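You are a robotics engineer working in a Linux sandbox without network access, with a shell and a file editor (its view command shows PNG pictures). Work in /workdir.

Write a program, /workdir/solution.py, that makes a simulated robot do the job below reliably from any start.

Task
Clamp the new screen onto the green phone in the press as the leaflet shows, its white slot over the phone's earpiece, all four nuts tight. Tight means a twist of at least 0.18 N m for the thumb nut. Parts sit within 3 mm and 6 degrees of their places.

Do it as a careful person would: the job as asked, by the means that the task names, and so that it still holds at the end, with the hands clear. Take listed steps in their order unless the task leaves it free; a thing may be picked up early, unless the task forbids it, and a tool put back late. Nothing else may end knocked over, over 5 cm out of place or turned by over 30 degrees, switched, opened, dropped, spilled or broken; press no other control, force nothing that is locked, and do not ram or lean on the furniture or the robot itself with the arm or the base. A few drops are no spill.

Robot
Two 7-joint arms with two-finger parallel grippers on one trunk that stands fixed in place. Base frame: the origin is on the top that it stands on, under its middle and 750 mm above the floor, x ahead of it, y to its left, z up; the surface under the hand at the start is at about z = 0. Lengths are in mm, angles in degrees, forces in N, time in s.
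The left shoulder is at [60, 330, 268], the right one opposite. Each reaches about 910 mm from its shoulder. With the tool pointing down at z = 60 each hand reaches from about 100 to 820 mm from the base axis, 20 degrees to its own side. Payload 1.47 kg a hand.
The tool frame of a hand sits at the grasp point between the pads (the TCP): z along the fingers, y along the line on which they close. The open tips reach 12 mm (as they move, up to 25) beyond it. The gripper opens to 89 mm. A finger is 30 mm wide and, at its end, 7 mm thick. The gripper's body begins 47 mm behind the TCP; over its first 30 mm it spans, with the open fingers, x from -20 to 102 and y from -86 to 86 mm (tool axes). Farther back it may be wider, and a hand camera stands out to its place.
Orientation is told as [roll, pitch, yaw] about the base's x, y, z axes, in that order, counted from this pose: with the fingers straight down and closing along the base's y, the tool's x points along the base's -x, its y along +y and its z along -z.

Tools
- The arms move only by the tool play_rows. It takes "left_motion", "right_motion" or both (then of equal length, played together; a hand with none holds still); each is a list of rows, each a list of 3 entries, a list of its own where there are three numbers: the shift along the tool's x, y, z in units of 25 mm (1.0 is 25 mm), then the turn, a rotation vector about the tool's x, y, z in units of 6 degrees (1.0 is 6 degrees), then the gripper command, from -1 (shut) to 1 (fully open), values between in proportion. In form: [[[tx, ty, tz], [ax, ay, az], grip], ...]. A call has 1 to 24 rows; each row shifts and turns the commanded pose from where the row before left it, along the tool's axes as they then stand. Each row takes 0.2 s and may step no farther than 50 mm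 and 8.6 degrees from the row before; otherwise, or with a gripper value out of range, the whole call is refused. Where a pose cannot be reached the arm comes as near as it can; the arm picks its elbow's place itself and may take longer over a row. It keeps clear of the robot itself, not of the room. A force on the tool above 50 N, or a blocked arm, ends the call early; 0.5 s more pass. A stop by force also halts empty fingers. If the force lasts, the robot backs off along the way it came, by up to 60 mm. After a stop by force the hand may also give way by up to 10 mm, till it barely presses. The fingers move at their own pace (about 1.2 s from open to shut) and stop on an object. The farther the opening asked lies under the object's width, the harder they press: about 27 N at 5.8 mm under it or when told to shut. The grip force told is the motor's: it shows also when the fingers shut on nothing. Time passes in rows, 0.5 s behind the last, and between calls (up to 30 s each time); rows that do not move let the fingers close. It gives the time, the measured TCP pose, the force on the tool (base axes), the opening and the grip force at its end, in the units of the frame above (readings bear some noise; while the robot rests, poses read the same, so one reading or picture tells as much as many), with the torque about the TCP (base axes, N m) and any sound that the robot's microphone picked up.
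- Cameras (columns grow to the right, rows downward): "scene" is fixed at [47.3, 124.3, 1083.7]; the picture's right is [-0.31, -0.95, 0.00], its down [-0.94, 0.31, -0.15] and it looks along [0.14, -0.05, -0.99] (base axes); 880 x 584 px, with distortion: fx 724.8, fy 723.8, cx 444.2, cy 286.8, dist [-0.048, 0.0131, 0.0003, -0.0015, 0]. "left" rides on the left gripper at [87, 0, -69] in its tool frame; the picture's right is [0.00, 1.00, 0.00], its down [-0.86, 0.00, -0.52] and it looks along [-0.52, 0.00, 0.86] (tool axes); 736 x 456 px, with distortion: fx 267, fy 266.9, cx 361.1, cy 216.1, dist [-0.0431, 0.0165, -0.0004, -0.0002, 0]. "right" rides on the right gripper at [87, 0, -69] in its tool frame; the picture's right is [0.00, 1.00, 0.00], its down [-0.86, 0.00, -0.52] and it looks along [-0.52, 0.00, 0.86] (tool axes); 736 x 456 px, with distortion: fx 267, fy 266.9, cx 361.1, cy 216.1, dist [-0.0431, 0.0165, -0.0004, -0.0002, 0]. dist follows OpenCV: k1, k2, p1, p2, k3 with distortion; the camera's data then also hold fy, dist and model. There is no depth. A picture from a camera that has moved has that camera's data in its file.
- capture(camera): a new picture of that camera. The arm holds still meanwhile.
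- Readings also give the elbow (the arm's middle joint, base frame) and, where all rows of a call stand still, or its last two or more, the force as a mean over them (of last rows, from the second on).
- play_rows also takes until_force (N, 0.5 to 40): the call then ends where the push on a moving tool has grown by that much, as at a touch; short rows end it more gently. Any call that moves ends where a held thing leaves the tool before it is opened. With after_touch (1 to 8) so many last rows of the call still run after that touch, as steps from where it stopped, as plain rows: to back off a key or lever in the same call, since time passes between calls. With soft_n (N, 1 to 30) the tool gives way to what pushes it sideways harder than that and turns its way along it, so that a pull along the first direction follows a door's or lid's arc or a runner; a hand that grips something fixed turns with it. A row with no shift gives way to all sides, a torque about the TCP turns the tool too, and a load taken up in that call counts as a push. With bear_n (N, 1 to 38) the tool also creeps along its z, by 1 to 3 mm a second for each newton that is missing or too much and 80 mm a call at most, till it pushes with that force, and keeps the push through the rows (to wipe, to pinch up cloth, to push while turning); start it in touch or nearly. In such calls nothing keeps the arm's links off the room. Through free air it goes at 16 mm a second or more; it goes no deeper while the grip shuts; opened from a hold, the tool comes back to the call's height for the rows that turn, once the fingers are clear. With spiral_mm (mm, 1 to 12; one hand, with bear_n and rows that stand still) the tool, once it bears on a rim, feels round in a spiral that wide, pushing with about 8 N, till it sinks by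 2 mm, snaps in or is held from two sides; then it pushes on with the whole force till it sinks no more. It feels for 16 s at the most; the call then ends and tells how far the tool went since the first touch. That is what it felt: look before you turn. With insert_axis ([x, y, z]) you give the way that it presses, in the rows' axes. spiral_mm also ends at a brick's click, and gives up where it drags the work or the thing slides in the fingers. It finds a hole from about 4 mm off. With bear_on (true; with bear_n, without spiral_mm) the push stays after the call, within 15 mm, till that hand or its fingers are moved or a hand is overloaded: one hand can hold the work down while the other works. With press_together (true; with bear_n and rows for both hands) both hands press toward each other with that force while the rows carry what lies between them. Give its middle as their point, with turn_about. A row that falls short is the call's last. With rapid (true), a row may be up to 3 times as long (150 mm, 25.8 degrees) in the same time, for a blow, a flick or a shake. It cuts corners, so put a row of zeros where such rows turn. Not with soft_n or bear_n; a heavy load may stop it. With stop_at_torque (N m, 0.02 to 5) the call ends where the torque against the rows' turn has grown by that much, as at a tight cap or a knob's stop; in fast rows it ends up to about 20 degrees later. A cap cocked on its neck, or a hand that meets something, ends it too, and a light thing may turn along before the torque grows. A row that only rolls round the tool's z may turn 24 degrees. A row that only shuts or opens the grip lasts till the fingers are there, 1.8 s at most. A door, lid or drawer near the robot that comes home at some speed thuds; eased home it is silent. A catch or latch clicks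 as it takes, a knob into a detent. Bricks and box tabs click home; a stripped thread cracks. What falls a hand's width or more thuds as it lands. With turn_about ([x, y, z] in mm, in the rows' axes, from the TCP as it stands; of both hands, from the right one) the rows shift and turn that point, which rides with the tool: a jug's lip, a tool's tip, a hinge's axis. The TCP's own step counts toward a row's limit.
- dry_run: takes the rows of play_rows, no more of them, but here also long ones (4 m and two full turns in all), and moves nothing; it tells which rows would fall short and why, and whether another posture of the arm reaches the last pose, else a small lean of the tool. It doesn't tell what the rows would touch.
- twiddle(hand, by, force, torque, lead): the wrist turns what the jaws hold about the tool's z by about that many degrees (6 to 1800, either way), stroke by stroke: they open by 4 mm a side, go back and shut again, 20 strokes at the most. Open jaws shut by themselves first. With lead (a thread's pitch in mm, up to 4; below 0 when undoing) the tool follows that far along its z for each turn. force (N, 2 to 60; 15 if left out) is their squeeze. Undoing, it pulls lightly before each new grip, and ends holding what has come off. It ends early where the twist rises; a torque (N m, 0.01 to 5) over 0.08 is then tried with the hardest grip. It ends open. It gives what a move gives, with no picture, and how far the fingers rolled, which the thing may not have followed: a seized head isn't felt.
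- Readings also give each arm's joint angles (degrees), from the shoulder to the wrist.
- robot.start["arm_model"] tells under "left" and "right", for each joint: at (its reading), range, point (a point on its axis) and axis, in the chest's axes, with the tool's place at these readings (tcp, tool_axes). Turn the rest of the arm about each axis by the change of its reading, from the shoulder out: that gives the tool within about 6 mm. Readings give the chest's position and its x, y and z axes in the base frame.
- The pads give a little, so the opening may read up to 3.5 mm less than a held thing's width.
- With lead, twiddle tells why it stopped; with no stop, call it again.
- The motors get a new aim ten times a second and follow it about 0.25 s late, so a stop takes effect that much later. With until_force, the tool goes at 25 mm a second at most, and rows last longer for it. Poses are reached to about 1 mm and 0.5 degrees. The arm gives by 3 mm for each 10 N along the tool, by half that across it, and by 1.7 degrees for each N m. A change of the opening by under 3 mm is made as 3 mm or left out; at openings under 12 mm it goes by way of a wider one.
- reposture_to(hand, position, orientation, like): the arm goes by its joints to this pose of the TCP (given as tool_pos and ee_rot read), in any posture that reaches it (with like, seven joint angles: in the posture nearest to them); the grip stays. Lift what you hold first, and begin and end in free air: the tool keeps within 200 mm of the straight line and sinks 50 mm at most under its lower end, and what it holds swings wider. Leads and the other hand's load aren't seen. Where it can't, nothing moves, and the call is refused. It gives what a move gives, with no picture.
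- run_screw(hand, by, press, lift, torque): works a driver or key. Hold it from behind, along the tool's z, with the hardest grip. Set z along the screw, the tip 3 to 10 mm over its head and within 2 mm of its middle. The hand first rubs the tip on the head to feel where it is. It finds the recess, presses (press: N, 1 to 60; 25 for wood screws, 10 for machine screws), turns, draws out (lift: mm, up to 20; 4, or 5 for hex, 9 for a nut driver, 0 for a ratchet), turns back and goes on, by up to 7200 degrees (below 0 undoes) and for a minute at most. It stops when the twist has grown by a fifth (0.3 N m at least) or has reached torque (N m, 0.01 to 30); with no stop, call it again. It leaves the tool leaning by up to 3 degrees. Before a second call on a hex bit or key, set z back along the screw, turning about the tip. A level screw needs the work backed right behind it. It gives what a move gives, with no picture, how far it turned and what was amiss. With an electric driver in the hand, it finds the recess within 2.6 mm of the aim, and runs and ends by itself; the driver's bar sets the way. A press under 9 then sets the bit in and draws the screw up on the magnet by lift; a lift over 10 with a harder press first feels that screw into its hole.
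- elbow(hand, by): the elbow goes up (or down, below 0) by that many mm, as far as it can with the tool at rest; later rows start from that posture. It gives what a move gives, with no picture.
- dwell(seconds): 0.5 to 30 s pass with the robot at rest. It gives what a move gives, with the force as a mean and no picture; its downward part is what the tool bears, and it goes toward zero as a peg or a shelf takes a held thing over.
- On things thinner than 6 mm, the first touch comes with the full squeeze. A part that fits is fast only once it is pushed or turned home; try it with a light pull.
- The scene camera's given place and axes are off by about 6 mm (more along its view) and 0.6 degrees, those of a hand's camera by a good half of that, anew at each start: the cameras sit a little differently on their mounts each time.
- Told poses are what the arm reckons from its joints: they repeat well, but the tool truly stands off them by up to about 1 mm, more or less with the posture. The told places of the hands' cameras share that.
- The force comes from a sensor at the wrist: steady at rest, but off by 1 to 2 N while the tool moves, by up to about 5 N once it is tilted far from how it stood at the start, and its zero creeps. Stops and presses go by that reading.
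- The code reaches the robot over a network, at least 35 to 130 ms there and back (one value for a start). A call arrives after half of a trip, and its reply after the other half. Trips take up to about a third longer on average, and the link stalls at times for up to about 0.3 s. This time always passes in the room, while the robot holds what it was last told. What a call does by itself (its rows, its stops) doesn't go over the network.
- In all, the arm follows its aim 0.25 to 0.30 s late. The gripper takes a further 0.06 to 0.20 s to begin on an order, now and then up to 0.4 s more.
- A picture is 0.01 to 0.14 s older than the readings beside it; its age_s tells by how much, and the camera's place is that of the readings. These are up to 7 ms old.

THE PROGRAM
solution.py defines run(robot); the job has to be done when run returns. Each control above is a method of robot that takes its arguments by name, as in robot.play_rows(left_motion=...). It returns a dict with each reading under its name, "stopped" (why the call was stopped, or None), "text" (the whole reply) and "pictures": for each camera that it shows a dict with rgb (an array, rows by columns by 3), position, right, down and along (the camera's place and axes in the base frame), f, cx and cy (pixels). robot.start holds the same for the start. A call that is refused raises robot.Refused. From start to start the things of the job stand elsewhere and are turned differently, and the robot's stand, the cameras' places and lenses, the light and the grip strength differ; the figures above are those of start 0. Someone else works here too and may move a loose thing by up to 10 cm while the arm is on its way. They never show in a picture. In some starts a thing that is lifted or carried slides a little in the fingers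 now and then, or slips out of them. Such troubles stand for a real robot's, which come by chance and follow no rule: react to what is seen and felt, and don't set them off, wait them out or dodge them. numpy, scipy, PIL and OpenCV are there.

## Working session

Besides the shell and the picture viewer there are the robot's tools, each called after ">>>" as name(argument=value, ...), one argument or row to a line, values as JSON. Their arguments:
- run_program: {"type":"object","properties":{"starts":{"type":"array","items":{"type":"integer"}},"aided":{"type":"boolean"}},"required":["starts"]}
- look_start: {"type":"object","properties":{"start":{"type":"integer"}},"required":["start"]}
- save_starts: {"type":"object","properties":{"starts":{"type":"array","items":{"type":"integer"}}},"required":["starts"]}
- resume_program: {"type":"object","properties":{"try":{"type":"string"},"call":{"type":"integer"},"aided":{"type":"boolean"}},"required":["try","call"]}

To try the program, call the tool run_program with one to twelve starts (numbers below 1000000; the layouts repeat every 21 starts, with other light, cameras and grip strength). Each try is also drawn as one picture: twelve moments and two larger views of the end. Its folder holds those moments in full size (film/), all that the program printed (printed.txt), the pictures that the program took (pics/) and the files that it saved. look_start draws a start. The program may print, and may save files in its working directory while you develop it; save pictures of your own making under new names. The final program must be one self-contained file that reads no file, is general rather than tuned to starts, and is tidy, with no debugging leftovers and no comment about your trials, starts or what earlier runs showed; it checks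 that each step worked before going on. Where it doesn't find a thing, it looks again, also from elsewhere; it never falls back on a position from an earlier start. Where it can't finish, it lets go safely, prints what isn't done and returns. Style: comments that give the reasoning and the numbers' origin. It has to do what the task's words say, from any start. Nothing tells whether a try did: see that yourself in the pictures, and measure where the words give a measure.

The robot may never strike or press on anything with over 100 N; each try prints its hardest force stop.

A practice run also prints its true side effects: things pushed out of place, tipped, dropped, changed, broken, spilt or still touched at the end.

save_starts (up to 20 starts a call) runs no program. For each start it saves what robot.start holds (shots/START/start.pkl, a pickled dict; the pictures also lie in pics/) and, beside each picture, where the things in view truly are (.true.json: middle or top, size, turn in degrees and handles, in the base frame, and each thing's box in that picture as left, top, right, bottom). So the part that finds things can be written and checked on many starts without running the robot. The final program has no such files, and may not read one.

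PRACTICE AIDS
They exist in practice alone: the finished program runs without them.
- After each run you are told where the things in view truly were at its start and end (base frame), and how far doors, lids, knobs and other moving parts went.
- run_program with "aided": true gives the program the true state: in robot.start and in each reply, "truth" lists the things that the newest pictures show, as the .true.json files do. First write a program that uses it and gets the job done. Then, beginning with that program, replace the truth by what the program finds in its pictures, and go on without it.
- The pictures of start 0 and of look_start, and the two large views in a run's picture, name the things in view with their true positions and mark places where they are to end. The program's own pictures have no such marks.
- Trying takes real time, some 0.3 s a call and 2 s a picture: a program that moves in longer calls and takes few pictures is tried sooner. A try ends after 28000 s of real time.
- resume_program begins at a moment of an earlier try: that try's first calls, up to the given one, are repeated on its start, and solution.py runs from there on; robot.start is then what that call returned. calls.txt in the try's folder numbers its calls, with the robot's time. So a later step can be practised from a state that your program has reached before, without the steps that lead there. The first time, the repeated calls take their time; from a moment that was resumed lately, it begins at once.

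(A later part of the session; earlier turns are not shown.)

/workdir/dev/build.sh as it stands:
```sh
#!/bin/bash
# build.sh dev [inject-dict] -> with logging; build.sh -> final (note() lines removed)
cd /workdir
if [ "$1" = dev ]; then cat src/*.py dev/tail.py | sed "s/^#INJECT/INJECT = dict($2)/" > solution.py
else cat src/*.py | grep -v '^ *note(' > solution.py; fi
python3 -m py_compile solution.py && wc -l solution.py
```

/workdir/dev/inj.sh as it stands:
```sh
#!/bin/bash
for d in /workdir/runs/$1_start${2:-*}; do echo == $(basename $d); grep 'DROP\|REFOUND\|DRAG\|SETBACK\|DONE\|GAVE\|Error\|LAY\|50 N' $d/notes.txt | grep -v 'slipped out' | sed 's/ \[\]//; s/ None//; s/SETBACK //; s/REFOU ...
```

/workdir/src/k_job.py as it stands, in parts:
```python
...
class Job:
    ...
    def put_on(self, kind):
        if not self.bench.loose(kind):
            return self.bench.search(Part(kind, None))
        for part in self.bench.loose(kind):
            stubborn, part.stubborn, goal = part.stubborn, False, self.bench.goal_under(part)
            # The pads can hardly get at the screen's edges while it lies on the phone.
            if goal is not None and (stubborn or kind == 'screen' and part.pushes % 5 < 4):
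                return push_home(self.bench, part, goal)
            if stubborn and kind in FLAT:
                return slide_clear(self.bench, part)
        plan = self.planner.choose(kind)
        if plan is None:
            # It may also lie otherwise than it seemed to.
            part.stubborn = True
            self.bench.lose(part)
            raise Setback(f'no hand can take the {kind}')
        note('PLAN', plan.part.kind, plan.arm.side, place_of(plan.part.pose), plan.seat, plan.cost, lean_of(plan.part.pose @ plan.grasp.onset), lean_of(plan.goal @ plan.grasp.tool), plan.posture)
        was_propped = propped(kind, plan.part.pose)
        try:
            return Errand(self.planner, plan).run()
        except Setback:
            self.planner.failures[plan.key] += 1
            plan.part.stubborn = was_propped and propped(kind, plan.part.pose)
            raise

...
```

```bash
cd /workdir && sed -i 's/part.pushes % 5 < 4/part.pushes % 3 < 2/' src/k_job.py && mkdir -p bak/049 && cp src/*.py bak/049/ && cat dev/tail.py && dev/build.sh dev "stop=.5,bar=1,washer=.7,nut=.7,most=3,late=7"
```

```text
# ---- development only: logging ----
import pickle as _pickle, time as _time, traceback as _tb
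_LOG = []
def _fmt(v):
    if isinstance(v, (np.ndarray, list, tuple)):
        return '[' + ' '.join(_fmt(x) for x in v) + ']'
    if isinstance(v, (float, np.floating)):
        return ('%.2f' if abs(v) < 1 else '%.1f' if abs(v) < 20 else '%.0f') % v
    return str(v)[:110]
_NOTES = []
def note(*a):
    _NOTES.append('%d ' % (len(_LOG) + _BASE) + ' '.join(_fmt(v) for v in a))
def truth(arm, name, near=None):
    ts = [t for t in arm.readings.get('truth', []) if (' ' + name) in t['name'] or name == t['name']]
    if near is not None: ts = sorted(ts, key=lambda t: norm(np.array(t['centre']) - near))[:1]
    return [(t['centre'], t.get('tilt'), t['foot_top_z'][0]) for t in ts]
def trace():
    _NOTES.append(_tb.format_exc()); return ''

def _strip(r):
    r = dict(r)
    if r.get('pictures'):
        r['pictures'] = {c: {k: v for k, v in p.items() if k != 'rgb'} for c, p in r['pictures'].items()}
    return r
class _Rec:
    def __init__(s, robot):
        s._r, s.start, s.Refused = robot, robot.start, robot.Refused
    def __getattr__(s, name):
        def f(**k):
            try:
                r = getattr(s._r, name)(**k)
            except s.Refused as e:
                _LOG.append((name, k, str(e))); note('REFUSED', name, e); raise
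            _LOG.append((name, k, _strip(r)))
            if r.get('sound') or 'sound' in r['text']: note('SOUND', r.get('sound'))
            if r.get('stopped') and 'changed by as much' not in r['stopped']: note('STOP', name, r['stopped'][15:] if r['stopped'].startswith('stopped in row') else r['stopped'])
            return r
        return f
_SNAPS = {}
def snap(b):
    n = sum(not isinstance(l[2], str) for l in _LOG) + _BASE
    _SNAPS[n] = _pickle.dumps(dict(
        readings=_strip(b.arms[0].readings), fixed=__import__('zlib').compress(b.fixed.astype(np.float16).tobytes()), rail_yaw=b.rail_yaw, foreign=__import__('zlib').compress(b.foreign.astype(np.float16).tobytes()),
        parts=[dict(vars(p)) for p in b.parts], lost=[dict(vars(p)) for p in b.lost], supports={k: (v[0].corners, v[1]) for k, v in b.supports.items()},
        arms=[dict(mount=dict(vars(a.mount)), skew=a.skew, asked=a.asked, aim=a.aim, parked=a.parked) for a in b.arms]))
    return n
def unsnap(robot, data):
    d = _pickle.loads(data)
    robot.start = {**d['readings'], **{k: v for k, v in robot.start.items() if k != 'pictures'}}
    b = Bench(robot)
    b.fixed = np.frombuffer(__import__('zlib').decompress(d['fixed']), np.float16).astype(np.float32).reshape(-1,b.fixed.shape[1]);b.fixed=np.pad(b.fixed,((0,len(CELLS)-len(b.fixed)),(0,0)),constant_values=1000);b.foreign=np.frombuffer(__import__('zlib').decompress(d['foreign']),np.float16).astype(np.float32).reshape(b.fixed.shape) if 'foreign' in d else np.where(b.fixed>=1,np.minimum(b.fixed,TALL),0)*(b.own_body==0)
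    b.rail_yaw = d['rail_yaw']
    for v in d['parts']:
        b.parts.append(Part(v['kind'], v['pose'])); vars(b.parts[-1]).update(v)
    for v in d.get('lost', ()):
        b.lost.append(Part(v['kind'], v['pose'])); vars(b.lost[-1]).update(v)
    b.press = b.loose('press')[0]
    for k, (cs, pose) in d['supports'].items():
        b.supports[k] = (functools.reduce(Shape.solid, cs, Shape()), pose)
    for a, v in zip(b.arms, d['arms']):
        vars(a.mount).update(v.pop('mount')); vars(a).update(v)
    return b
_BASE, _DATA = 0, None
def assemble(bench):
    global Bench
    keep, Bench = Bench, lambda robot: bench
    _run(None)
#RESUME
_run = run
def run(robot):
    t = _time.process_time()
    try:
        _run(_Rec(robot)) if _DATA is None else resumed(unsnap(_Rec(robot), __import__('base64').b64decode(_DATA)))
    except Exception:
        _NOTES.append(_tb.format_exc()); print('CRASH', _tb.format_exc()[-150:])
    finally:
        if type(robot).__name__ != 'Replay':
            _pickle.dump((_strip(robot.start), _LOG), open('rec.pkl', 'wb'))
            _pickle.dump(_SNAPS, open('snaps.pkl', 'wb'))
            open('notes.txt', 'w').write('\n'.join(_NOTES) + '\ncpu %.0f\n' % (_time.process_time() - t))

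# ---- fault injection: INJECT = {kind: chance that a part's first carry drops it}
INJECT = {}
#INJECT
if INJECT:
    _carry, _rng, _dropped = Errand.carry, [None], collections.Counter()
    def _faulty(self):
        if _rng[0] is None: _rng[0] = np.random.default_rng(int(abs(self.part.pose[0, 3] * 1e6 + self.arm.readings['time_s'] * 1e3)) % 2**31)
        if (self.plan.seat is not None or 'late' not in INJECT) and _rng[0].random() < INJECT.get(self.kind, 0) and _dropped[id(self.part)] < INJECT.get('most', 1):
            _dropped[id(self.part)] += 1
            arm = self.arm; rows = arm.rows(self.way, 30.0, 8.0); k = int(_rng[0].integers(max(1, len(rows) + 1 - INJECT.get('late', 99)), len(rows) + 1))
            rows = rows[:k + 3] + [[[0, 0, 0], [0, 0, 0], 0]] * 2
            for j, row in enumerate(rows): row[2] = 2 * (self.width + 3 if j >= k - 1 else arm.asked) / OPEN - 1
            arm.play(rows); arm.aim = arm.pose; arm.play(arm.rows([arm.aim], 1, 1))
            note('DROP', self.kind, k, len(rows), place_of(arm.pose), truth(arm, self.kind, place_of(arm.pose)))
            self.check_grip()
        _carry(self)
    Errand.carry = _faulty
    if 'upto' in INJECT:
        _undone = Job.undone
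        Job.undone = lambda self: (u for u in _undone(self) if list(SEATS).index(u[0]) <= INJECT['upto'])
2650 solution.py
```

>>> run_program(
  starts=[300,305,310,314],
  aided=true,
)

```text
start 300: the program ran to its end; ended at 2286 s after 1347 calls; force stops 0; side effects: none; picture: runs/049_start300/film.png
truly, at the start (base frame, mm): press base middle [318.0, 65.0, 32.0], turned 77.0 degrees; corner stop middle [181.0, -242.0, 10.0], turned -141.0 degrees; silicone pad middle [464.0, -100.0, 3.0], turned -91.0 degrees; screenless phone middle [273.0, 271.0, 4.0], turned -92.0 degrees; new screen middle [354.0, 280.0, 13.0], turned -90.0 degrees; press plate middle [415.0, 422.0, 5.0], turned -3.0 degrees; clamp bar middle [346.0, -86.0, 6.0], turned -95.0 degrees; clamp bar middle [327.0, -143.0, 6.0], turned -97.0 degrees; thick washer middle [242.0, -197.0, 12.0], turned -90.0 degrees; thick washer middle [292.0, -197.0, 12.0], turned -90.0 degrees; thick washer middle [342.0, -197.0, 12.0], turned -90.0 degrees; thick washer middle [392.0, -197.0, 12.0], turned -90.0 degrees; thumb nut middle [213.0, -107.0, 8.0], turned 81.0 degrees; thumb nut middle [531.0, -271.0, 8.0], turned -35.0 degrees; thumb nut middle [464.0, -259.0, 8.0], turned 83.0 degrees; thumb nut middle [293.0, -287.0, 8.0], turned -40.0 degrees
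truly, at the end (base frame, mm): press base middle [318.0, 65.0, 32.0], turned 77.0 degrees; corner stop middle [272.0, 6.0, 24.0], turned 167.0 degrees; corner stop middle [335.0, -8.0, 24.0], turned -103.0 degrees; corner stop middle [365.0, 123.0, 24.0], turned -11.0 degrees; corner stop middle [302.0, 138.0, 24.0], turned 78.0 degrees; silicone pad middle [320.0, 65.0, 17.0], turned -103.0 degrees; screenless phone middle [319.0, 65.0, 24.0], turned -103.0 degrees; press plate middle [319.0, 65.0, 33.0], turned -103.0 degrees; clamp bar middle [310.0, 26.0, 44.0], turned 77.0 degrees; clamp bar middle [327.0, 103.0, 44.0], turned 77.0 degrees; thick washer middle [374.0, 93.0, 53.0], turned -67.0 degrees; thick washer middle [262.0, 36.0, 52.0], turned -92.0 degrees; thick washer middle [356.0, 16.0, 52.0], turned 100.0 degrees; thick washer middle [281.0, 114.0, 52.0], turned -5.0 degrees; thumb nut middle [237.0, 52.0, 15.0], turned 121.0 degrees; thumb nut middle [356.0, 15.0, 63.0], turned -30.0 degrees
Not done (the nut slipped out of the fingers): 3 nut to put on, 1 nut to make fast

start 305: the program ran to its end; ended at 1650 s after 1035 calls; force stops 0; side effects: none; picture: runs/049_start305/film.png
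truly, at the start (base frame, mm): press base middle [321.0, 64.0, 32.0], turned 14.0 degrees; corner stop middle [248.0, -67.0, 10.0], turned -123.0 degrees; corner stop middle [136.0, -9.0, 10.0], turned 113.0 degrees; corner stop middle [161.0, -69.0, 10.0], turned -117.0 degrees; corner stop middle [136.0, 143.0, 10.0], turned 122.0 degrees; silicone pad middle [465.0, -142.0, 3.0], turned -93.0 degrees; screenless phone middle [187.0, 267.0, 4.0], turned -83.0 degrees; new screen middle [354.0, 280.0, 13.0], turned -90.0 degrees; press plate middle [458.0, 409.0, 5.0], turned -81.0 degrees; clamp bar middle [83.0, -153.0, 6.0], turned 105.0 degrees; clamp bar middle [344.0, -141.0, 6.0], turned -81.0 degrees; thick washer middle [242.0, -197.0, 12.0], turned -90.0 degrees; thick washer middle [292.0, -197.0, 12.0], turned -90.0 degrees; thick washer middle [342.0, -197.0, 12.0], turned -90.0 degrees; thick washer middle [392.0, -197.0, 12.0], turned -90.0 degrees; thumb nut middle [151.0, 60.0, 8.0], turned 49.0 degrees
truly, at the end (base frame, mm): press base middle [320.0, 63.0, 32.0], turned 15.0 degrees; corner stop middle [264.0, 14.0, 24.0], turned -167.0 degrees; corner stop middle [377.0, 111.0, 24.0], turned 15.0 degrees; corner stop middle [394.0, 49.0, 24.0], turned -77.0 degrees; corner stop middle [247.0, 76.0, 24.0], turned 104.0 degrees; screenless phone middle [321.0, 63.0, 24.0], turned -165.0 degrees; press plate middle [320.0, 62.0, 33.0], turned -164.0 degrees; clamp bar middle [282.0, 53.0, 44.0], turned 15.0 degrees; clamp bar middle [360.0, 72.0, 44.0], turned 15.0 degrees; thick washer middle [270.0, 99.0, 52.0], turned -158.0 degrees; thick washer middle [294.0, 6.0, 52.0], turned -79.0 degrees; thick washer middle [372.0, 27.0, 52.0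], turned 112.0 degrees; thick washer middle [362.0, -175.0, 4.0], turned -124.0 degrees; thumb nut middle [299.0, 163.0, 8.0], turned -16.0 degrees; thumb nut middle [341.0, -87.0, 8.0], turned 163.0 degrees; thumb nut middle [385.0, -305.0, 8.0], turned 123.0 degrees
Not done (the left hand did not get where it should (stopped in row 6 (left hand): the force on the tool changed by as much as was asked; the commanded pose now lies on the row's line, as far along as the tool got)): 1 washer to put on, 4 nut to put on

start 310: the program ran to its end; ended at 703 s after 375 calls; force stops 0; side effects: none; picture: runs/049_start310/film.png
truly, at the start (base frame, mm): press base middle [397.0, 264.0, 32.0], turned -100.0 degrees; corner stop middle [101.0, 85.0, 10.0], turned 142.0 degrees; corner stop middle [325.0, -70.0, 10.0], turned -10.0 degrees; corner stop middle [281.0, 311.0, 10.0], turned 113.0 degrees; corner stop middle [150.0, 259.0, 10.0], turned 79.0 degrees; silicone pad middle [467.0, 70.0, 3.0], turned -90.0 degrees; new screen middle [354.0, 480.0, 13.0], turned -90.0 degrees; press plate middle [490.0, 574.0, 5.0], turned 44.0 degrees; clamp bar middle [287.0, 109.0, 6.0], turned -86.0 degrees; clamp bar middle [293.0, 54.0, 6.0], turned 96.0 degrees; thick washer middle [242.0, 3.0, 12.0], turned -90.0 degrees; thick washer middle [302.0, 4.0, 12.0], turned -89.0 degrees; thick washer middle [342.0, 3.0, 12.0], turned -90.0 degrees; thick washer middle [392.0, 3.0, 12.0], turned -90.0 degrees; thumb nut middle [545.0, -42.0, 8.0], turned -28.0 degrees; thumb nut middle [169.0, 190.0, 8.0], turned 122.0 degrees
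truly, at the end (base frame, mm): press base middle [397.0, 264.0, 32.0], turned -100.0 degrees; corner stop middle [31.0, 69.0, 10.0], turned 141.0 degrees; corner stop middle [411.0, 127.0, 16.0], turned -158.0 degrees; corner stop middle [430.0, 391.0, 16.0], turned 101.0 degrees; corner stop middle [497.0, 387.0, 15.0], turned 106.0 degrees; silicone pad middle [467.0, 70.0, 3.0], turned -90.0 degrees; screenless phone middle [155.0, 507.0, 4.0], turned -172.0 degrees; new screen middle [354.0, 480.0, 13.0], turned -90.0 degrees; press plate middle [490.0, 574.0, 5.0], turned 44.0 degrees; clamp bar middle [287.0, 109.0, 6.0], turned -86.0 degrees; clamp bar middle [293.0, 54.0, 6.0], turned 96.0 degrees; thick washer middle [242.0, 3.0, 12.0], turned -90.0 degrees; thick washer middle [302.0, 4.0, 12.0], turned -89.0 degrees; thick washer middle [342.0, 3.0, 12.0], turned -90.0 degrees; thick washer middle [392.0, 3.0, 12.0], turned -90.0 degrees; thumb nut middle [545.0, -42.0, 8.0], turned -28.0 degrees
Not done (the stop slipped out of the fingers): 4 stop to put on, 1 pad to put on, 1 phone to put on, 1 screen to put on, 1 plate to put on, 2 bar to put on, 4 washer to put on, 4 nut to put on

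start 314: the program ran to its end; ended at 1121 s after 680 calls; force stops 0; side effects: none; picture: runs/049_start314/film.png
truly, at the start (base frame, mm): press base middle [349.0, 207.0, 32.0], turned 177.0 degrees; corner stop middle [110.0, 127.0, 10.0], turned -18.0 degrees; corner stop middle [186.0, 148.0, 10.0], turned -153.0 degrees; corner stop middle [171.0, 283.0, 10.0], turned 52.0 degrees; silicone pad middle [459.0, -7.0, 3.0], turned -85.0 degrees; screenless phone middle [159.0, 458.0, 4.0], turned -24.0 degrees; new screen middle [350.0, 382.0, 13.0], turned -89.0 degrees; press plate middle [535.0, 463.0, 5.0], turned -111.0 degrees; clamp bar middle [333.0, 55.0, 6.0], turned -147.0 degrees; clamp bar middle [274.0, -55.0, 6.0], turned -89.0 degrees; thick washer middle [242.0, -97.0, 12.0], turned -90.0 degrees; thick washer middle [292.0, -97.0, 12.0], turned -90.0 degrees; thick washer middle [342.0, -97.0, 12.0], turned -90.0 degrees; thick washer middle [392.0, -97.0, 12.0], turned -90.0 degrees; thumb nut middle [375.0, -205.0, 8.0], turned -80.0 degrees; thumb nut middle [89.0, -186.0, 8.0], turned -43.0 degrees
truly, at the end (base frame, mm): press base middle [349.0, 206.0, 32.0], turned 177.0 degrees; corner stop middle [415.0, 170.0, 24.0], turned -93.0 degrees; corner stop middle [283.0, 242.0, 24.0], turned 87.0 degrees; corner stop middle [280.0, 177.0, 24.0], turned 177.0 degrees; corner stop middle [418.0, 235.0, 24.0], turned -2.0 degrees; silicone pad middle [348.0, 207.0, 17.0], turned -3.0 degrees; screenless phone middle [349.0, 206.0, 24.0], turned -3.0 degrees; new screen middle [349.0, 206.0, 27.0], turned -3.0 degrees; press plate middle [348.0, 207.0, 33.0], turned 177.0 degrees; clamp bar middle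 [368.0, 79.0, 19.0], turned -94.0 degrees; clamp bar middle [195.0, 159.0, 12.0], turned 8.0 degrees; thick washer middle [242.0, -97.0, 12.0], turned -90.0 degrees; thick washer middle [292.0, -97.0, 12.0], turned -90.0 degrees; thick washer middle [342.0, -97.0, 12.0], turned -90.0 degrees; thick washer middle [392.0, -97.0, 12.0], turned -90.0 degrees; thumb nut middle [375.0, -205.0, 8.0], turned -80.0 degrees
Not done (no hand can take the bar): 2 bar to put on, 4 washer to put on, 4 nut to put on
```

```bash
cd /workdir && dev/inj.sh 049 310 70; dev/inj.sh 049 314 90 | tail -45
```

```text
== 049_start310
52*stop 61 stop [285 216 23] 90 0.79 [[[295 212 11.0] 90 -11.0]]
73*stop 88 stop [388 103 10.5] 90 0.76 [[[386 117 14.0] 90 -6.0]]
96 the stop is not where it was
103 stop [19.5 68 0] 0 0.85 [[[31 69 10.0] 0 0]]
133*stop 142 stop [485 394 10.5] 90 0.69 [[[497 387 15.0] 90 -6.0]]
163 stop [277 508 0] 0 0.76 [[[285 500 10.0] 0 0]]
175*stop 184 stop [387 351 33] 180 0.71 [[[391 341 24] 180 14.0]]
205 stop [436 407 10.5] 90 0.66 [[[424 400 15.0] 90 -6.0]]
226 stop [397 126 0] 0 0.68 [[[387 122 10.0] 0 0]]
238*stop 286 stop [407 116 8.0] 90 0.77 [[[411 127 16.0] 90 0]]
312 stop [430 415 0] 0 0.78 [[[427 404 10.0] 0 0]]
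324*stop 374 stop [419 394 23] 89 0.51 [[[430 391 16.0] 90 0]]
375 GAVE UP
== 049_start314
73*stop 82 stop [338 118 0] 0 0.81 [[[326 118 10.0] 0 0]]
92 there is no free way for the right hand
101 there is no free way for the right hand
131*stop 140 stop [425 184 25] 90 0.84 [[[413 190 28] 90 8.0]]
160 stop [395 93 0] 0 0.81 [[[383 94 10.0] 0 0]]
264*stop 273 stop [404 192 37] 90 0.87 [[[404 202 25] 90 3.0]]
294 stop [378 84 0] 0 0.79 [[[377 95 10.0] 0 0]]
431*bar 440 bar [380 198 50] 81 0.51 [[[375 198 50] 90 38]]
467*bar 476 bar [243 171 13.1] 91 0.74 [[[236 170 12.0] 90 0]]
476 no hand can take the bar
487 bar [242 170 11.5] 91 0.75 [[[236 170 12.0] 90 0]]
492 DRAG bar [-0.01 -4.8] [-43 -11.6 0] 0 -16.9 [[[375 198 50] 90 38] [[236 170 12.0] 90 0]]
528 a bar is nowhere to be seen
528 no hand can take the bar
534 bar [370 198 50] 89 0.77 [[[375 198 50] 90 38]]
540 DRAG bar [-0.01 -4.8] [-40 -150 0] 0 -16.3 [[[376 197 50] 90 38] [[195 159 12.0] 90 0]]
551 bar [350 126 33] 89 0.76 [[[356 126 33] 90 0]]
557 bar [350 126 33] 89 0.86 [[[356 126 33] 90 0]]
563 DRAG bar [-1.7 -4.5] [22 -82 0] 0 -25 [[[357 125 33] 90 0] [[195 159 12.0] 90 0]]
573 bar [362 80 19.4] 90 0.78 [[[368 79 19.0] 90 0]]
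680 GAVE UP
```

```bash
cd /workdir && cat src/g_plans.py src/i_planner.py
```

```text
# --------------------------------------------------------------------------------------
# Plans: which hand takes a part, by which grasp, and along which way it is carried.
# --------------------------------------------------------------------------------------

WIDTH = {'stop': 32, 'pad': 62, 'phone': 64, 'screen': 61, 'plate': 62, 'bar': 24, 'washer': 20, 'nut': 28}
# The parts that are stacked between the stops, and all that are flat enough to be slid.
STACK = ('pad', 'phone', 'screen', 'plate')
FLAT = (*STACK, 'bar')
# How high the fingertips are over a part's underside. The screen and the washers are so thin that
# the tips reach past them, beside the stand and the rail.
TIPS = {'stop': 4.0, 'pad': 1.5, 'phone': 1.5, 'screen': -2.7, 'plate': 2.0, 'bar': 2.5, 'washer': -1.5, 'nut': 4.0}
# The fingers close on the middle of a part's sides, or of a nut's rim.
GRIP_HEIGHT = {**{kind: height / 2 for kind, height in HEIGHT.items()}, 'nut': 11.0}
# A carried part stays this high: over every loose thing (19 mm), and over the studs at the press.
CARRY, OVER_STUDS = 28.0, STUD_TOP + 9
# The height at which a part that comes down first meets the press: a peg, the stops or the studs.
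ENTRY = {'stop': PEG_TOP, **dict.fromkeys(STACK, BASE_TOP + HEIGHT['stop']), **dict.fromkeys(('bar', 'washer', 'nut'), STUD_TOP)}
# The studs are M8, and a nut that is set on one stands this far over its seat.
PITCH, THREAD = 1.25, 8.5


class Part:
    def __init__(self, kind, pose):
        self.kind, self.pose = kind, pose
        # `fast` is for the screen that has been rubbed into its rim, and for a nut that has proved tight.
        self.seat, self.fast = None, False
        # How often it was laid down and pushed, and whether it has proved to lie so that it can't be grasped.
        self.relays, self.pushes, self.stubborn = 0, 0, False

    @property
    def thing(self):
        return SHAPES[self.kind], self.pose


# `tool` and `width` tell how a part is held, `onset` and `span` how the fingers close on it: the same, unless it swings as they do.
Grasp = collections.namedtuple('Grasp', 'tool width onset span cost plain bearing')
Pick = collections.namedtuple('Pick', 'cost key grasp opening posture')
Plan = collections.namedtuple('Plan', 'cost key arm part grasp opening posture goal seat')


def drop_gap(kind):
    """Tips that reach past a thin part stop short of what it is laid on, and it falls the rest."""
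    return {'screen': 5.0, 'washer': 2.0}.get(kind, 0.0)


def tipped(pose):
    """Whether a part lies on its side or its head; from under 40 degrees a nut falls back on its foot."""
    return pose[2, 2] < np.cos(np.radians(40))


def on_support(kind, pose):
    return kind in LEVELS and abs(pose[2, 3] - LEVELS[kind][0]) < 0.01 and lean_of(pose) < 0.1


def propped(kind, pose):
    """Whether a part has fallen on something, or leans on it."""
    return not on_support(kind, pose) and (lean_of(pose) > 2 or lowest_point(kind, pose) > 1)


def lowest_tip(tips, width):
    """The height of the fingers' lowest corner, `tips` being the pose of the point between their ends."""
    return apply(tips, at_height(oblong(30, width + 15), 0))[:, 2].min()


def pinches(kind, pose, rail_yaw, past):
    """Where the fingers can close on a part, as (x, y, yaw, width, cost, the leans allowed) in its own frame."""
    # A leaning pad holds a thin part by one corner only.
    most = 60 if HEIGHT[kind] > 10 else 30 if HEIGHT[kind] > 5 else 0
    leans = range(-most, most + 1, 15)
    if kind == 'stop':
        # In line with an arm, from its end to the socket's outer face; across the corners; and across an
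        # arm's end, where the fingers have to keep off the other arm: set back, or leaning in from outside.
        return [(-3.5, -8, 90, 32, 0, leans), (-8, -3.5, 0, 32, 0, leans),
                (-4, -4, 45, 33.9, 1, leans), (-11.5, -11.5, 135, 35.4, 1.5, leans),
                (-3.5, -27, 0, 9, 2.5, (0,)), (-27, -3.5, 90, 9, 2.5, (0,)),
                (-3.5, -19, 0, 9, 1, (45, 60)), (-19, -3.5, 90, 9, 1, (-45, -60))]
    if kind == 'screen' and not past:
        # The pads end 1.5 mm short of the tips. On a flat top only a corner of them gets down to the
        # screen's edge, as the tips are rounded there; and a corner holds it only at its middle.
        return [(0, 0, 90, WIDTH[kind], -1, (30, -30)), (0, 0, 90, WIDTH[kind], 1, (15, -15, 45, -45)),
                *((x, 0, 90, WIDTH[kind], 5 * (lean_of(pose) < 3), (0,)) for x in (0, 25, -25))]
    if kind not in ('washer', 'nut'):
        return [(x, 0, 90, WIDTH[kind], abs(x) / 12, leans) for x in (0, 10, -10, 25, -25, 42, -42, 56, -56)]
    level = np.degrees(np.arctan2(pose[2, 1], pose[2, 0])) + 90
    if lean_of(pose) > 40:
        yaws = [level]
    elif on_support(kind, pose):
        yaws = [rail_yaw - yaw_of(pose) + 90]
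    else:
        yaws = np.arange(0, 180, 30) + level * (lean_of(pose) > 4)
    return [(0, 0, yaw, WIDTH[kind], 0, leans) for yaw in yaws]


def finger_places(kind, width, lean, room):
    """Where the tips can be, as (aside, depth, cost), from a point on the part that is `room` over the floor."""
    if not lean:
        # Taken by its upper half or with the fingers set aside, a part needs less room, but may slide less before it falls.
        deep = GRIP_HEIGHT[kind] - TIPS[kind]
        return ([(0, deep, 0)] + [(0, GRIP_HEIGHT[kind] - HEIGHT[kind] / 2, 1.5)] * int(HEIGHT[kind] > 6)
                + [(aside, deep, 2) for aside in (10, -10) if kind in ('stop', 'nut', 'washer') and width > 10])
    # Leaning about the closing axis keeps the pads flat on the part, but lowers one corner of the tips. That
    # corner goes under the point, so that the point is well within the pads; or, to save room, it stays behind.
    sine, cosine = np.sin(np.radians(abs(lean))), np.cos(np.radians(lean))
    depth = min(5, room / (sine + cosine))
    return ([(np.sign(lean) * max(15 - (room - depth * cosine) / sine, 0), depth, abs(lean) / 12)] * (width > 10)
            + [(0, 0, abs(lean) / 12 + 1)] * (kind == 'stop'))


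def grasps(kind, pose, rail_yaw, past):
    """The tool's poses in the part's frame, with the tips reaching past a thin part or not. Only plain ones, square to a
    level part, are sure enough for the press; the others are for getting a part out of a tight place or back on its feet."""
    floor = max(lowest_point(kind, pose), 0) + (TIPS[kind] if past else np.clip(TIPS[kind], 0.7, 1.5))
    bearing = TIPS[kind] < 0 and not past and lean_of(pose) < 3
    found = []
    for (x, y, yaw, width, cost, leans), way in itertools.product(pinches(kind, pose, rail_yaw, past), (1, -1)):
        closing = way * (pose @ turn(z=yaw))[:3, 0]
        down = -pose[:3, 2] * np.sign(pose[2, 2]) if lean_of(pose) < 40 else unit(closing * closing[2] - (0, 0, 1))
        pinch = frame(apply(pose, (x, y, GRIP_HEIGHT[kind])), np.c_[np.cross(closing, down), closing, down])
        for lean in way * np.array(leans) if abs(closing[2]) < 0.65 and (len(leans) > 2 or not tipped(pose)) else ():
            for aside, depth, extra in finger_places(kind, width, lean, pinch[2, 3] - floor):
                tips = pinch @ turn(y=lean) @ shift(aside, 0, depth)
                tips = raised(tips, max(floor - lowest_tip(tips, width), 0))
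                # Raised clear of the table, the pads must still cover a third of the part's sides.
                if (inverse(tips) @ pinch)[2, 3] < HEIGHT[kind] / 6:
                    square = lean == aside == 0 or kind == 'screen'
                    plain = square and abs(x) < 28 and yaw % 90 * (kind == 'stop') == 0 and pose[2, 2] > 0.998
                    tool = inverse(pose) @ tips @ shift(z=-tip_reach(width))
                    found.append(Grasp(tool, width, tool, width, cost + extra, plain, bearing))
    return found


def face_grasps(kind, pose):
    """A flat part that has fallen against the studs stands too steeply for the fingers to get at its lower edge.
    They take it by its faces, 14 mm down from its upper edge. The hand may stand up to 36 degrees steeper
    than the part, which then swings in line with the fingers."""
    found, half, width = [], SHAPES[kind].corners[0].max(0), HEIGHT[kind]
    for out in np.array([(1, 0, 0), (-1, 0, 0), (0, 1, 0), (0, -1, 0)]) if kind in FLAT else ():
        along = np.cross((0, 0, 1), out)
        for share, cant in itertools.product((0, 0.25, -0.25, 0.5, -0.5), (0, 18, 36)) if pose[2, :3] @ out > 0.35 else ():
            middle = frame((out + share * along + (0, 0, 0.5)) * half - 7 * out, np.c_[-along, (0, 0, 1), -out])
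            span = width / np.cos(np.radians(cant)) + 14 * np.tan(np.radians(cant))
            for roll in (0, 180):
                tool = turn(z=roll) @ shift(z=7 - tip_reach(width))
                onset = middle @ turn(x=cant * np.sign(pose[2, 2])) @ tool
                if (pose @ onset)[2, 2] < -0.45:
                    found.append(Grasp(middle @ tool, width, onset, span, 2 + 3 * abs(share) + cant / 12, False, False))
    return found


def pick_options(arm, part, room, rail_yaw, plain):
    """The grasps that the arm can make, the easiest first."""
    # A thin part that has fallen on something may have room under its edges, as on its stand.
    depths = {on_support(part.kind, part.pose), TIPS[part.kind] < 0 and lowest_point(part.kind, part.pose) > 3}
    offered = [grasp for past in depths for grasp in grasps(part.kind, part.pose, rail_yaw, past)] + face_grasps(part.kind, part.pose)
    open_grasps = {k: grasp for k, grasp in enumerate(offered) if grasp.plain or not plain}
    fitting = []
    # The fingers come in with 6 mm of play on each side, or with less where neighbours are close.
    for (play, cost), span in itertools.product(((6, 0), (3, 1.5), (2, 4)), {grasp.span for grasp in open_grasps.values()}):
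        keys = [k for k, grasp in open_grasps.items() if grasp.span == span]
        tools = np.reshape([part.pose @ open_grasps[k].onset for k in keys], (-1, 4, 4))
        for k in itertools.compress(keys, room.fits(tools, span, play, tight=play < 3)):
            grasp = open_grasps.pop(k)
            fitting.append((grasp.cost + cost, k, grasp, span + 2 * play))
    if not fitting:
        return []
    postures, strains = arm.approaches(np.array([part.pose @ grasp.onset for _, _, grasp, _ in fitting]))
    spot = tuple((place_of(part.pose) // 20).tolist())
    return sorted((Pick(cost + strain, (arm.side, spot, k, plain), grasp, opening, posture)
                   for (cost, k, grasp, opening), posture, strain in zip(fitting, postures, strains) if strain < np.inf),
                  key=lambda pick: pick.cost)


def pair_up(arm, part, picks, goals_for, room, seated):
    """Plans that join each pick with those of its goals, each a (seat, part's pose, cost), that the same hand can reach."""
    pairs = [(pick, goal) for pick in picks for goal in goals_for(pick.grasp)]
    tools = np.array([raised(pose, drop_gap(part.kind) * seated) @ pick.grasp.tool for pick, (_, pose, _) in pairs])
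    widths, free = np.array([pick.grasp.width for pick, _ in pairs]), np.zeros(len(pairs), bool)
    for width in set(widths):
        free[widths == width] = room.fits(tools[widths == width], width, 5, tight=seated)
    fitting = np.flatnonzero(free)
    if not len(fitting):
        return []
    # Many pairs end in the same pose of the tool.
    _, first, same = np.unique(tools[fitting].reshape(-1, 16).round(2), axis=0, return_index=True, return_inverse=True)
    postures, strains = arm.approaches(tools[fitting][first])
    return [Plan(pick.cost + cost + strains[k] + norm(place_of(pose) - place_of(part.pose)) / 500
                 + abs(postures[k, 6] - pick.posture[6]) / 300 + 0.5 * arm.parked,
                 pick.key, arm, part, pick.grasp, pick.opening, pick.posture, pose, seat)
            for (pick, (seat, pose, cost)), k in zip((pairs[i] for i in fitting), same.ravel()) if strains[k] < np.inf]


def find_way(plan, room):
    """The tool's poses from a plan's grasp to straight over its goal; or None.

    The way is as low as the room allows, and over bare wood where it can be, so that a part that falls does no harm.
    """
    arm, width, start, end = plan.arm, plan.grasp.width, plan.part.pose @ plan.grasp.onset, plan.goal @ plan.grasp.tool
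    load, shares = apply(inverse(plan.grasp.tool), underside(plan.part.kind)), np.linspace(0, 1, 49)
    last_height = CARRY if plan.seat is None else ENTRY[plan.part.kind] + 9
    # A hand that has ducked under something first backs out.
    backing = np.array([backed(start, by) for by in np.linspace(0, HOVER, 11)])
    backing = backing[:1 + np.argmax(room.clearance(backing, width, load, closely=True) > -20)]
    start = backing[-1]
    yaw = yaw_of(end @ inverse(start))
    rest = untwist(inverse(turn(z=yaw) @ start) @ end) * (0, 0, 0, 1, 1, 1)
    line = place_of(end) - place_of(start)
    aside = unit(np.cross((0, 0, 1), line))
    ways = []
    # The hand turns the short or the long way round, at any stage of a straight or a bowed way.
    for total, (early, late), bow in itertools.product((yaw, yaw - np.copysign(360, yaw)),
                                                       ((0, 1), (0.4, 1), (0, 0.6), (0.35, 0.65)),
                                                       (0, 35, -35, 70, -70, 110, -110, 170, -170, 260, -260)):
        turned = ramp(shares, early, late)
        poses = np.tile(np.eye(4), (len(shares), 1, 1))
        poses[:, :3, :3] = (Rotation.from_rotvec(np.outer(turned, (0, 0, total)), degrees=True).as_matrix() @ start[:3, :3]
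                            @ Rotation.from_rotvec(np.outer(turned, rest[3:]), degrees=True).as_matrix())
        poses[:, :3, 3] = place_of(start) + np.outer(shares, line) + np.outer(4 * bow * shares * (1 - shares), aside)
        lowest = (poses[:, 2, :3] @ load.T).min(1) + poses[:, 2, 3]
        run = np.r_[0, norm(np.diff(poses[:, :2, 3], axis=0)).cumsum()]
        # Where the part starts from, it may be closer to things than it is allowed to come on its way.
        need = 8 - room.clearance(poses, width, load)
        need[run < 12] = 8 - room.clearance(poses[run < 12], width, load, closely=True)
        heights = poses[:, 2, 3] + np.maximum(need, CARRY - lowest)
        heights[-1] = max(heights[-1], poses[-1, 2, 3] + last_height - lowest[-1])
        heights = (ndimage.maximum_filter1d(heights, 3) - abs(run[:, None] - run)).max(1)
        lowest, poses[:, 2, 3] = lowest + heights - poses[:, 2, 3], heights
        if lowest.max() < 190:
            over_things = (heights_at(room.wide, placed(load, poses)) > 0).mean(1)[1:] @ np.diff(run)
            ways.append((run[-1] / 300 + over_things / 25 + abs(total) / 180 + (late - early < 1) / 10
                         + lowest.mean() / 15 + lowest.max() / 60, poses))
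    if not ways:
        return None
    costs, ways = map(np.array, zip(*sorted(ways, key=lambda way: way[0])))
    # Follow each way with the joints, from the grasp to the part's goal.
    joints, worst = np.tile(plan.posture, (len(ways), 1)), np.zeros(len(ways))
    for poses in [*np.swapaxes(ways, 0, 1)[::2], np.tile(end, (len(ways), 1, 1))]:
        joints, reached = arm.links.solve(poses, joints, 4)
        worst = np.maximum(worst, np.where(reached, arm.links.strain(joints, arm.strangers), np.inf))
    best = (costs + worst).argmin()
    if worst[best] == np.inf:
        return None
    kept = [*backing[1:], ways[best, 0]]
    for pose, following in zip(ways[best, 1:], ways[best, 2:]):
        distance, angle = apart(kept[-1], following)
        if distance > 28 or angle > 7.5:
            kept.append(pose)
    return kept + [ways[best, -1]]


def layings(part, grasp, as_it_is):
    """The attitudes, each with a cost, in which to let go of a part on the table.

    The hand turns a tipped part about the closing axis, by a quarter turn at most: from its head to its
    side, or from its side to its foot. It needn't go quite all the way, as the part falls the rest. One that
    is held by its faces is set on its far edge, and sinks on its back as the fingers draw out.
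    """
    up, own_z = part.pose[2, :3], np.array((0, 0, 1))
    side = np.cross(own_z, grasp.tool[:3, 1])
    if norm(side) < 0.1:
        ups = [(own_z - np.tan(np.radians(short)) * grasp.tool[:3, 2], short / 12 - 2.5) for short in (30, 42)]
    elif not tipped(part.pose):
        ups = [(own_z, 0)]
    elif as_it_is:
        ups = [(up, 0)]
    elif up[2] < -0.7:
        ups = [(way * side - np.tan(np.radians(short)) * own_z, short / 12) for way in (1, -1) for short in (0, 14)]
    else:
        ups = [(own_z + np.tan(np.radians(short)) * np.sign(up @ side) * side, short / 12) for short in (0, 14, 28)]
    for up, cost in ups:
        pose = lying(part.kind, up)
        # Where a fingertip touches first, the part drops the rest.
        drop = max(0.7 - lowest_tip(pose @ grasp.tool @ shift(z=tip_reach(grasp.width)), grasp.width), 0)
        if drop < 5 and lean_of(pose @ grasp.tool) < 63 and (pose @ grasp.tool)[2, 2] < 0:
            yield raised(pose, drop), cost + drop / 4 * tipped(part.pose)


def slides(kind, pose, room):
    """The shifts that take a flat part to bare wood: first those that end with room for the fingers, go
    downhill and cross least. None runs it further into anything."""
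    points, level = underside(kind) * (1, 1, 0), upright(*place_of(pose)[:2], yaw_of(pose))
    roomy = np.r_[points, points * (1, 1 + 20 / WIDTH[kind], 0)]
    found = []
    for way in unit(disc(1)):
        poses = np.array([shift(*by * way) @ level for by in range(0, 190, 5)])
        under = heights_at(room.near, placed(points, poses)).mean(1)
        taller = (heights_at(room.wide, placed(points, poses)) > apply(pose, points)[:, 2].max() + 2).mean(1)
        for cramped, (heights, outline) in enumerate(((room.wide, roomy), (room.near, roomy), (room.bare, points))):
            # The part lags behind the fingers, and what it leans on may come along: it goes 20 mm farther than it must.
            clear = np.convolve(room.headroom(heights, outline, poses) >= 0, np.ones(5))[:len(poses)] == 5
            steps = clear.argmax()
            if steps and under[:steps].max() < under[0] + 1 and taller[:steps].max() < taller[0] + 0.04:
                found.append((60 * cramped + under[:steps].sum() + steps - 40 * way @ pose[:2, 2], 5 * steps * way))
    return [shift(*by) for _, by in sorted(found, key=lambda entry: entry[0])]


def free_spots(kind, heights, start, end, shoulders):
    """Places on bare wood with room for a part and the fingers, those with the least detour first.

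    They keep 280 mm from the shoulders: nearer to its own foot, an arm has to contort itself.
    """
    free = ((ndimage.distance_transform_edt(heights <= 0) * CELL > WIDTH[kind] / 2 + 22)
            & (ndimage.distance_transform_edt(heights <= STUD_TOP) * CELL > 100))
    spots = CELLS[free][:, :2]
    spots = spots[np.all([norm(spots - shoulder[:2]) > 280 for shoulder in shoulders], 0)]
    spots = spots[np.argsort(norm(spots - start[:2, 3]) + norm(spots - end[:2, 3]))]
    while len(spots):
        yield spots[0]
        spots = spots[norm(spots - spots[0]) > 45]


class Planner:
    """Chooses the next part's trip: right to its seat, or by way of the table where no hand can make that."""

    def __init__(self, bench):
        self.bench, self.failures = bench, collections.Counter()

    def handicap(self, key):
        """A plan that has failed comes last, and that arm's others at the same spot are suspect too."""
        return 10 * self.failures[key] + 1.5 * sum(count for other, count in self.failures.items() if other[:2] == key[:2])

    def direct_plans(self, part, pose=None):
        """The plans that take a part, from where it is or from `pose`, right to a seat."""
        bench, trial = self.bench, part if pose is None else Part(part.kind, pose)
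        room, goals = bench.room(part), [(seat, pose, 0) for seat, pose in bench.goals(part.kind)]
        return [plan for arm in bench.arms for plan in pair_up(
            arm, trial, pick_options(arm, trial, room, bench.rail_yaw, plain=True), lambda grasp: goals, room, True)]

    def way_for(self, plan):
        return find_way(plan, self.bench.room(plan.part))

    def first_workable(self, plans, limit=np.inf, also=lambda plan: True):
        plans = sorted((plan._replace(cost=plan.cost + self.handicap(plan.key)) for plan in plans), key=lambda plan: plan.cost)
        return next((plan for plan in plans[:16] if plan.cost < limit and also(plan) and self.way_for(plan)), None)

    def table_plans(self, part, picks, away_from=(), as_it_is=True):
        """For one free spot after the other, the plans that lay the part down there."""
        bench = self.bench
        heights = stamp(bench.heights(part), away_from)
        room, shoulders = Room(heights), [arm.links.shoulder for arm in bench.arms]
        for x, y in itertools.islice(free_spots(part.kind, heights, part.pose, bench.press.pose, shoulders), 16):
            def goals_for(grasp, x=x, y=y):
                goals = [(None, upright(x, y, yaw) @ pose, cost) for pose, cost in layings(part, grasp, as_it_is) for yaw in ROUND]
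                poses = np.reshape([pose for _, pose, _ in goals], (-1, 4, 4))
                return itertools.compress(goals, room.headroom(room.wide, underside(part.kind), poses)
                                          >= room.headroom(0 * heights, underside(part.kind), poses) - 1)
            yield [plan for arm in picks for plan in pair_up(arm, part, picks[arm], goals_for, room, False)]

    def any_picks(self, part, room, limit=np.inf, as_it_is=True):
        """For each arm its few best grasps, plain or not, by which the part can be laid down."""
        picks = {}
        for arm in self.bench.arms:
            offers = ((pick.cost + self.handicap(pick.key) + min((cost for _, cost in layings(part, pick.grasp, as_it_is)), default=np.inf), pick)
                      for pick in pick_options(arm, part, room, self.bench.rail_yaw, plain=False))
            picks[arm] = [pick for cost, pick in sorted(offers, key=lambda offer: offer[0]) if cost < limit][:8]
        return picks

    def relay_plan(self, part, limit, away_from=(), as_it_is=True):
        """A plan that lays a part down where a hand can take it on to its seat at less than that cost."""
        @functools.lru_cache(maxsize=None)
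        def leads_on(x, y, yaw):
            return any(onward.cost < limit for onward in self.direct_plans(part, upright(x, y, yaw)))

        def useful(plan):
            return limit == np.inf or tipped(part.pose) or leads_on(*plan.goal[:2, 3].round(), round(yaw_of(plan.goal)))
        picks = self.any_picks(part, self.bench.room(part), limit + 1, as_it_is)
        found = (self.first_workable(plans, limit + 2, useful) for plans in self.table_plans(part, picks, away_from, as_it_is))
        return next(filter(None, found), None) if any(picks.values()) else None

    def clearing_plan(self, part):
        """A plan that moves a neighbour without which a part could be grasped."""
        for other in self.bench.parts:
            # The screen and the washers are thin, and better left on their stand and their rail.
            if (other is not part and other.seat is None and other.kind not in ('press', 'screen', 'washer')
                    and apart(other.pose, part.pose)[0] < 160):
                if any(self.any_picks(part, self.bench.room(part, other), 7).values()):
                    plan = self.relay_plan(other, np.inf, [(Shape().solid(prism(disc(220), 0, 1)), part.pose)])
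                    if plan:
                        return plan
        return None

    def easiest(self, parts):
        """The easiest way to get on with one of these parts. Costs under 4 are those of relaxed postures with room to spare."""
        direct = [plan for part in parts for plan in self.direct_plans(part)]
        for limit in (4, 7, 12):
            yield self.first_workable(direct, limit)
            for part in parts:
                # A tipped part is turned over; only where there is no room for that is it first moved as it lies.
                if tipped(part.pose):
                    yield self.relay_plan(part, limit + 3, as_it_is=False)
                if part.relays < (1 if tipped(part.pose) else 2) and (limit > 4 or not tipped(part.pose)) or limit == 12:
                    yield self.relay_plan(part, limit - 0.5)
            for part in parts if limit == 7 and not direct else ():
                yield self.clearing_plan(part)
        yield self.first_workable(direct)
        for part in parts:
            yield self.relay_plan(part, np.inf, as_it_is=False)

    def choose(self, kind):
        """The next trip for that kind, or None. A part that has fallen on something comes first: it may be in the way."""
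        parts = self.bench.loose(kind)
        astray = [part for part in parts if lowest_point(kind, part.pose) > 3 and not on_support(kind, part.pose)]
        return next(filter(None, itertools.chain(self.easiest(astray), self.easiest(parts))), None)
```

```bash
cd /workdir && cat dev/t45.py; cat dev/nt.sh; dev/nt.sh 049_start314 440 600 | cut -c1-150 | head -70
```

```text
# t45.py RUN:snap ... : redo the look and plan
from replay import *
import time
for spec in sys.argv[1:]:
    run,n=spec.split(':');n=int(n);off=min(pickle.load(open(f'/workdir/runs/{run}/snaps.pkl','rb')))
    b,view,R=bench_at(run,n);at=next(int(l.split()[0]) for l in open(R.dir+"/notes.txt") if l.split()[1:3]==["SNAP",str(n)]);V=[view(i) for i in range(at-off+1,min(at-off+16,len(R.log)+1)) if R.log[i-1][0]=="capture"][:3];part=b.lost.pop();t=time.time()
    g,part.pose=b.sightings(part.kind,V,np.repeat(place_of(part.pose)[:2],2)+(-170,170,-170,170),5)[0];part.seat=None;b.parts.append(part)
    P=Planner(b);pl=P.choose(part.kind)
    print(spec,part.kind,'%.2f'%g,place_of(part.pose).round(),'lean %.0f'%lean_of(part.pose),[len(pick_options(a,part,b.room(part),b.rail_yaw,False)) for a in b.arms],
      pl and (pl.arm.side,round(pl.cost,1),round(pl.grasp.span),round(lean_of(part.pose@pl.grasp.onset)),round(lean_of(pl.goal@pl.grasp.tool)),place_of(pl.goal).round(),pl.seat),len(slides(part.kind,part.pose,b.room(part))),'%.0fs'%(time.time()-t))
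#!/bin/bash
# nt.sh RUN from to : notes in that range of calls
awk -v a=$2 -v b=$3 '$1>=a && $1<=b' /workdir/runs/$1/notes.txt | grep -v '^    \|STOP play_rows . (.* it sank' | sed 's/stopped in row.*//; s/ 0\.00 0\.00 0\.00//' | cut -c1-140
440 sightings [0.51 380 198 50 81] [0.50 380 198 50 81] [0.16 389 204 40 0.00]
440 REFOUND bar [380 198 50] 81 None 0.51 [[[375 198 50] 90 38]]
440 SNAP 434
440 PLAN bar left [274 -55 0.00] None 1.6 15.0 15.0 [57 19.3 0.24 128 18.6 43 43]
444 follow [-0.08 0.02 -0.04] 0.82 0.00
447 follow [-0.55 0.12 0.01] 0.85 0
449 grip 0.10 [-0.40 0.40 0.00]
451 down [0.36 0.54 0.38] [0.10 0.00 0.30] True
454 follow [0.47 -0.45 -0.27] 0.98 0.00
454 SNAP 448
454 PLAN bar left [302 43 0.00] 0 1.0 0.00 0.00 [50 6.5 0.07 149 -0.04 25 19.6]
459 follow [0.31 0.15 0.10] 0.96 0.00
462 follow [0.34 -0.26 -0.09] 0.93 0
464 grip 0.10 [0.10 0.20 -0.20]
465 follow [-0.23 -0.25 -0.20] 0.91 0
467 DROP bar 9 14 [309 208 101] [[[375 198 50] 90 38]]
469 SETBACK the bar slipped out of the fingers
469 SNAP 463
476 sightings [0.74 243 171 13.1 -89] [0.40 241 170 11.8 81] [0.04 389 204 40 0.00]
476 REFOUND bar [243 171 13.1] 91 None 0.74 [[[236 170 12.0] 90 0.00]]
476 SNAP 470
476 SETBACK no hand can take the bar
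476 SNAP 470
487 sightings [0.75 242 170 11.5 -89] [0.73 242 170 11.4 -89] [0.06 309 208 37 0.00]
487 REFOUND bar [242 170 11.5] 91 None 0.75 [[[236 170 12.0] 90 0.00]]
487 SNAP 481
492 DRAG bar [-0.01 -4.8] [-43 -11.6 0.00] 0.00 -16.9 [[[375 198 50] 90 38] [[236 170 12.0] 90 0.00]]
493 dragged [190 158 48] [2.1 0.70 5.2] [[[375 198 50] 90 38] [[196 160 12.0] 91 0.00]] [[[349 205 27] 0 26]]
494 SNAP 488
502 sightings [0.28 197 159 0.00 0.00] [0.01 309 208 37 0.00] [0.00 388 204 37 0.00]
522 sightings [0.44 195 159 0.00 0.00] [0.01 388 204 38 0.00] [0.00 309 208 38 0.00]
528 sightings [0.31 201 160 0.00 0.00] [0.04 309 207 38 0.00] [0.00 388 204 38 0.00]
528 SETBACK a bar is nowhere to be seen
528 SNAP 522
528 SETBACK no hand can take the bar
528 SNAP 522
534 sightings [0.77 370 198 50 89] [0.40 380 197 50 81] [0.19 387 204 38 0.00]
534 REFOUND bar [370 198 50] 89 None 0.77 [[[375 198 50] 90 38]]
534 SNAP 528
540 DRAG bar [-0.01 -4.8] [-40 -150 0.00] 0.00 -16.3 [[[376 197 50] 90 38] [[195 159 12.0] 90 0.00]]
542 dragged [341 48 49] [0.10 0.80 1.2] [[[356 126 33] 90 0.00] [[195 159 12.0] 90 0.00]] [[[349 206 27] 0 26]]
543 SNAP 537
551 sightings [0.76 350 126 33 89] [0.36 359 181 50 81] [0.29 187 171 0.00 0.00]
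551 REFOUND bar [350 126 33] 89 None 0.76 [[[356 126 33] 90 0.00]]
551 SNAP 545
551 SETBACK no hand can take the bar
551 SNAP 545
557 sightings [0.86 350 126 33 89] [0.86 350 126 33 89] [0.36 189 159 0.00 0.00]
557 REFOUND bar [350 126 33] 89 None 0.86 [[[356 126 33] 90 0.00]]
557 SNAP 551
563 DRAG bar [-1.7 -4.5] [22 -82 0.00] 0.00 -25 [[[357 125 33] 90 0.00] [[195 159 12.0] 90 0.00]]
564 dragged [384 44 54] [0.00 2.0 4.4] [[[369 79 19.0] 90 0.00] [[195 159 12.0] 90 0.00]] [[[349 206 27] 0 26]]
565 SNAP 559
573 sightings [0.78 362 80 19.4 -90] [0.78 374 78 19.3 90] [0.14 309 208 38 0.00]
573 REFOUND bar [362 80 19.4] 90 None 0.78 [[[368 79 19.0] 90 0.00]]
573 SNAP 567
573 PLAN nut left [219 31 0.00] None 0.14 0.00 0.00 [62 0.90 0.07 156 -0.02 23 -118]
577 follow [0.49 0.61 -0.00] 0.87 0.00
580 follow [0.19 0.11 -0.00] 0.81 0
582 grip -0.30 [0.10 0.20 0.10]
584 down [0.38 -0.14 -0.04] [0.20 0.60 0.60] True
587 follow [0.62 -0.54 0.00] 0.80 0.00
587 SNAP 581
587 PLAN nut left [245 63 0.00] None 0.07 0.00 0.00 [55 -1.5 -0.17 159 -0.03 23 -125]
592 follow [-0.23 0.12 0.00] 0.80 0.00
595 follow [-0.15 0.21 0.00] 0.89 0
597 grip -0.30 [0.20 0.30 0.00]
599 down [-0.26 -0.22 -0.53] [0.20 0.10 0.50] True
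```

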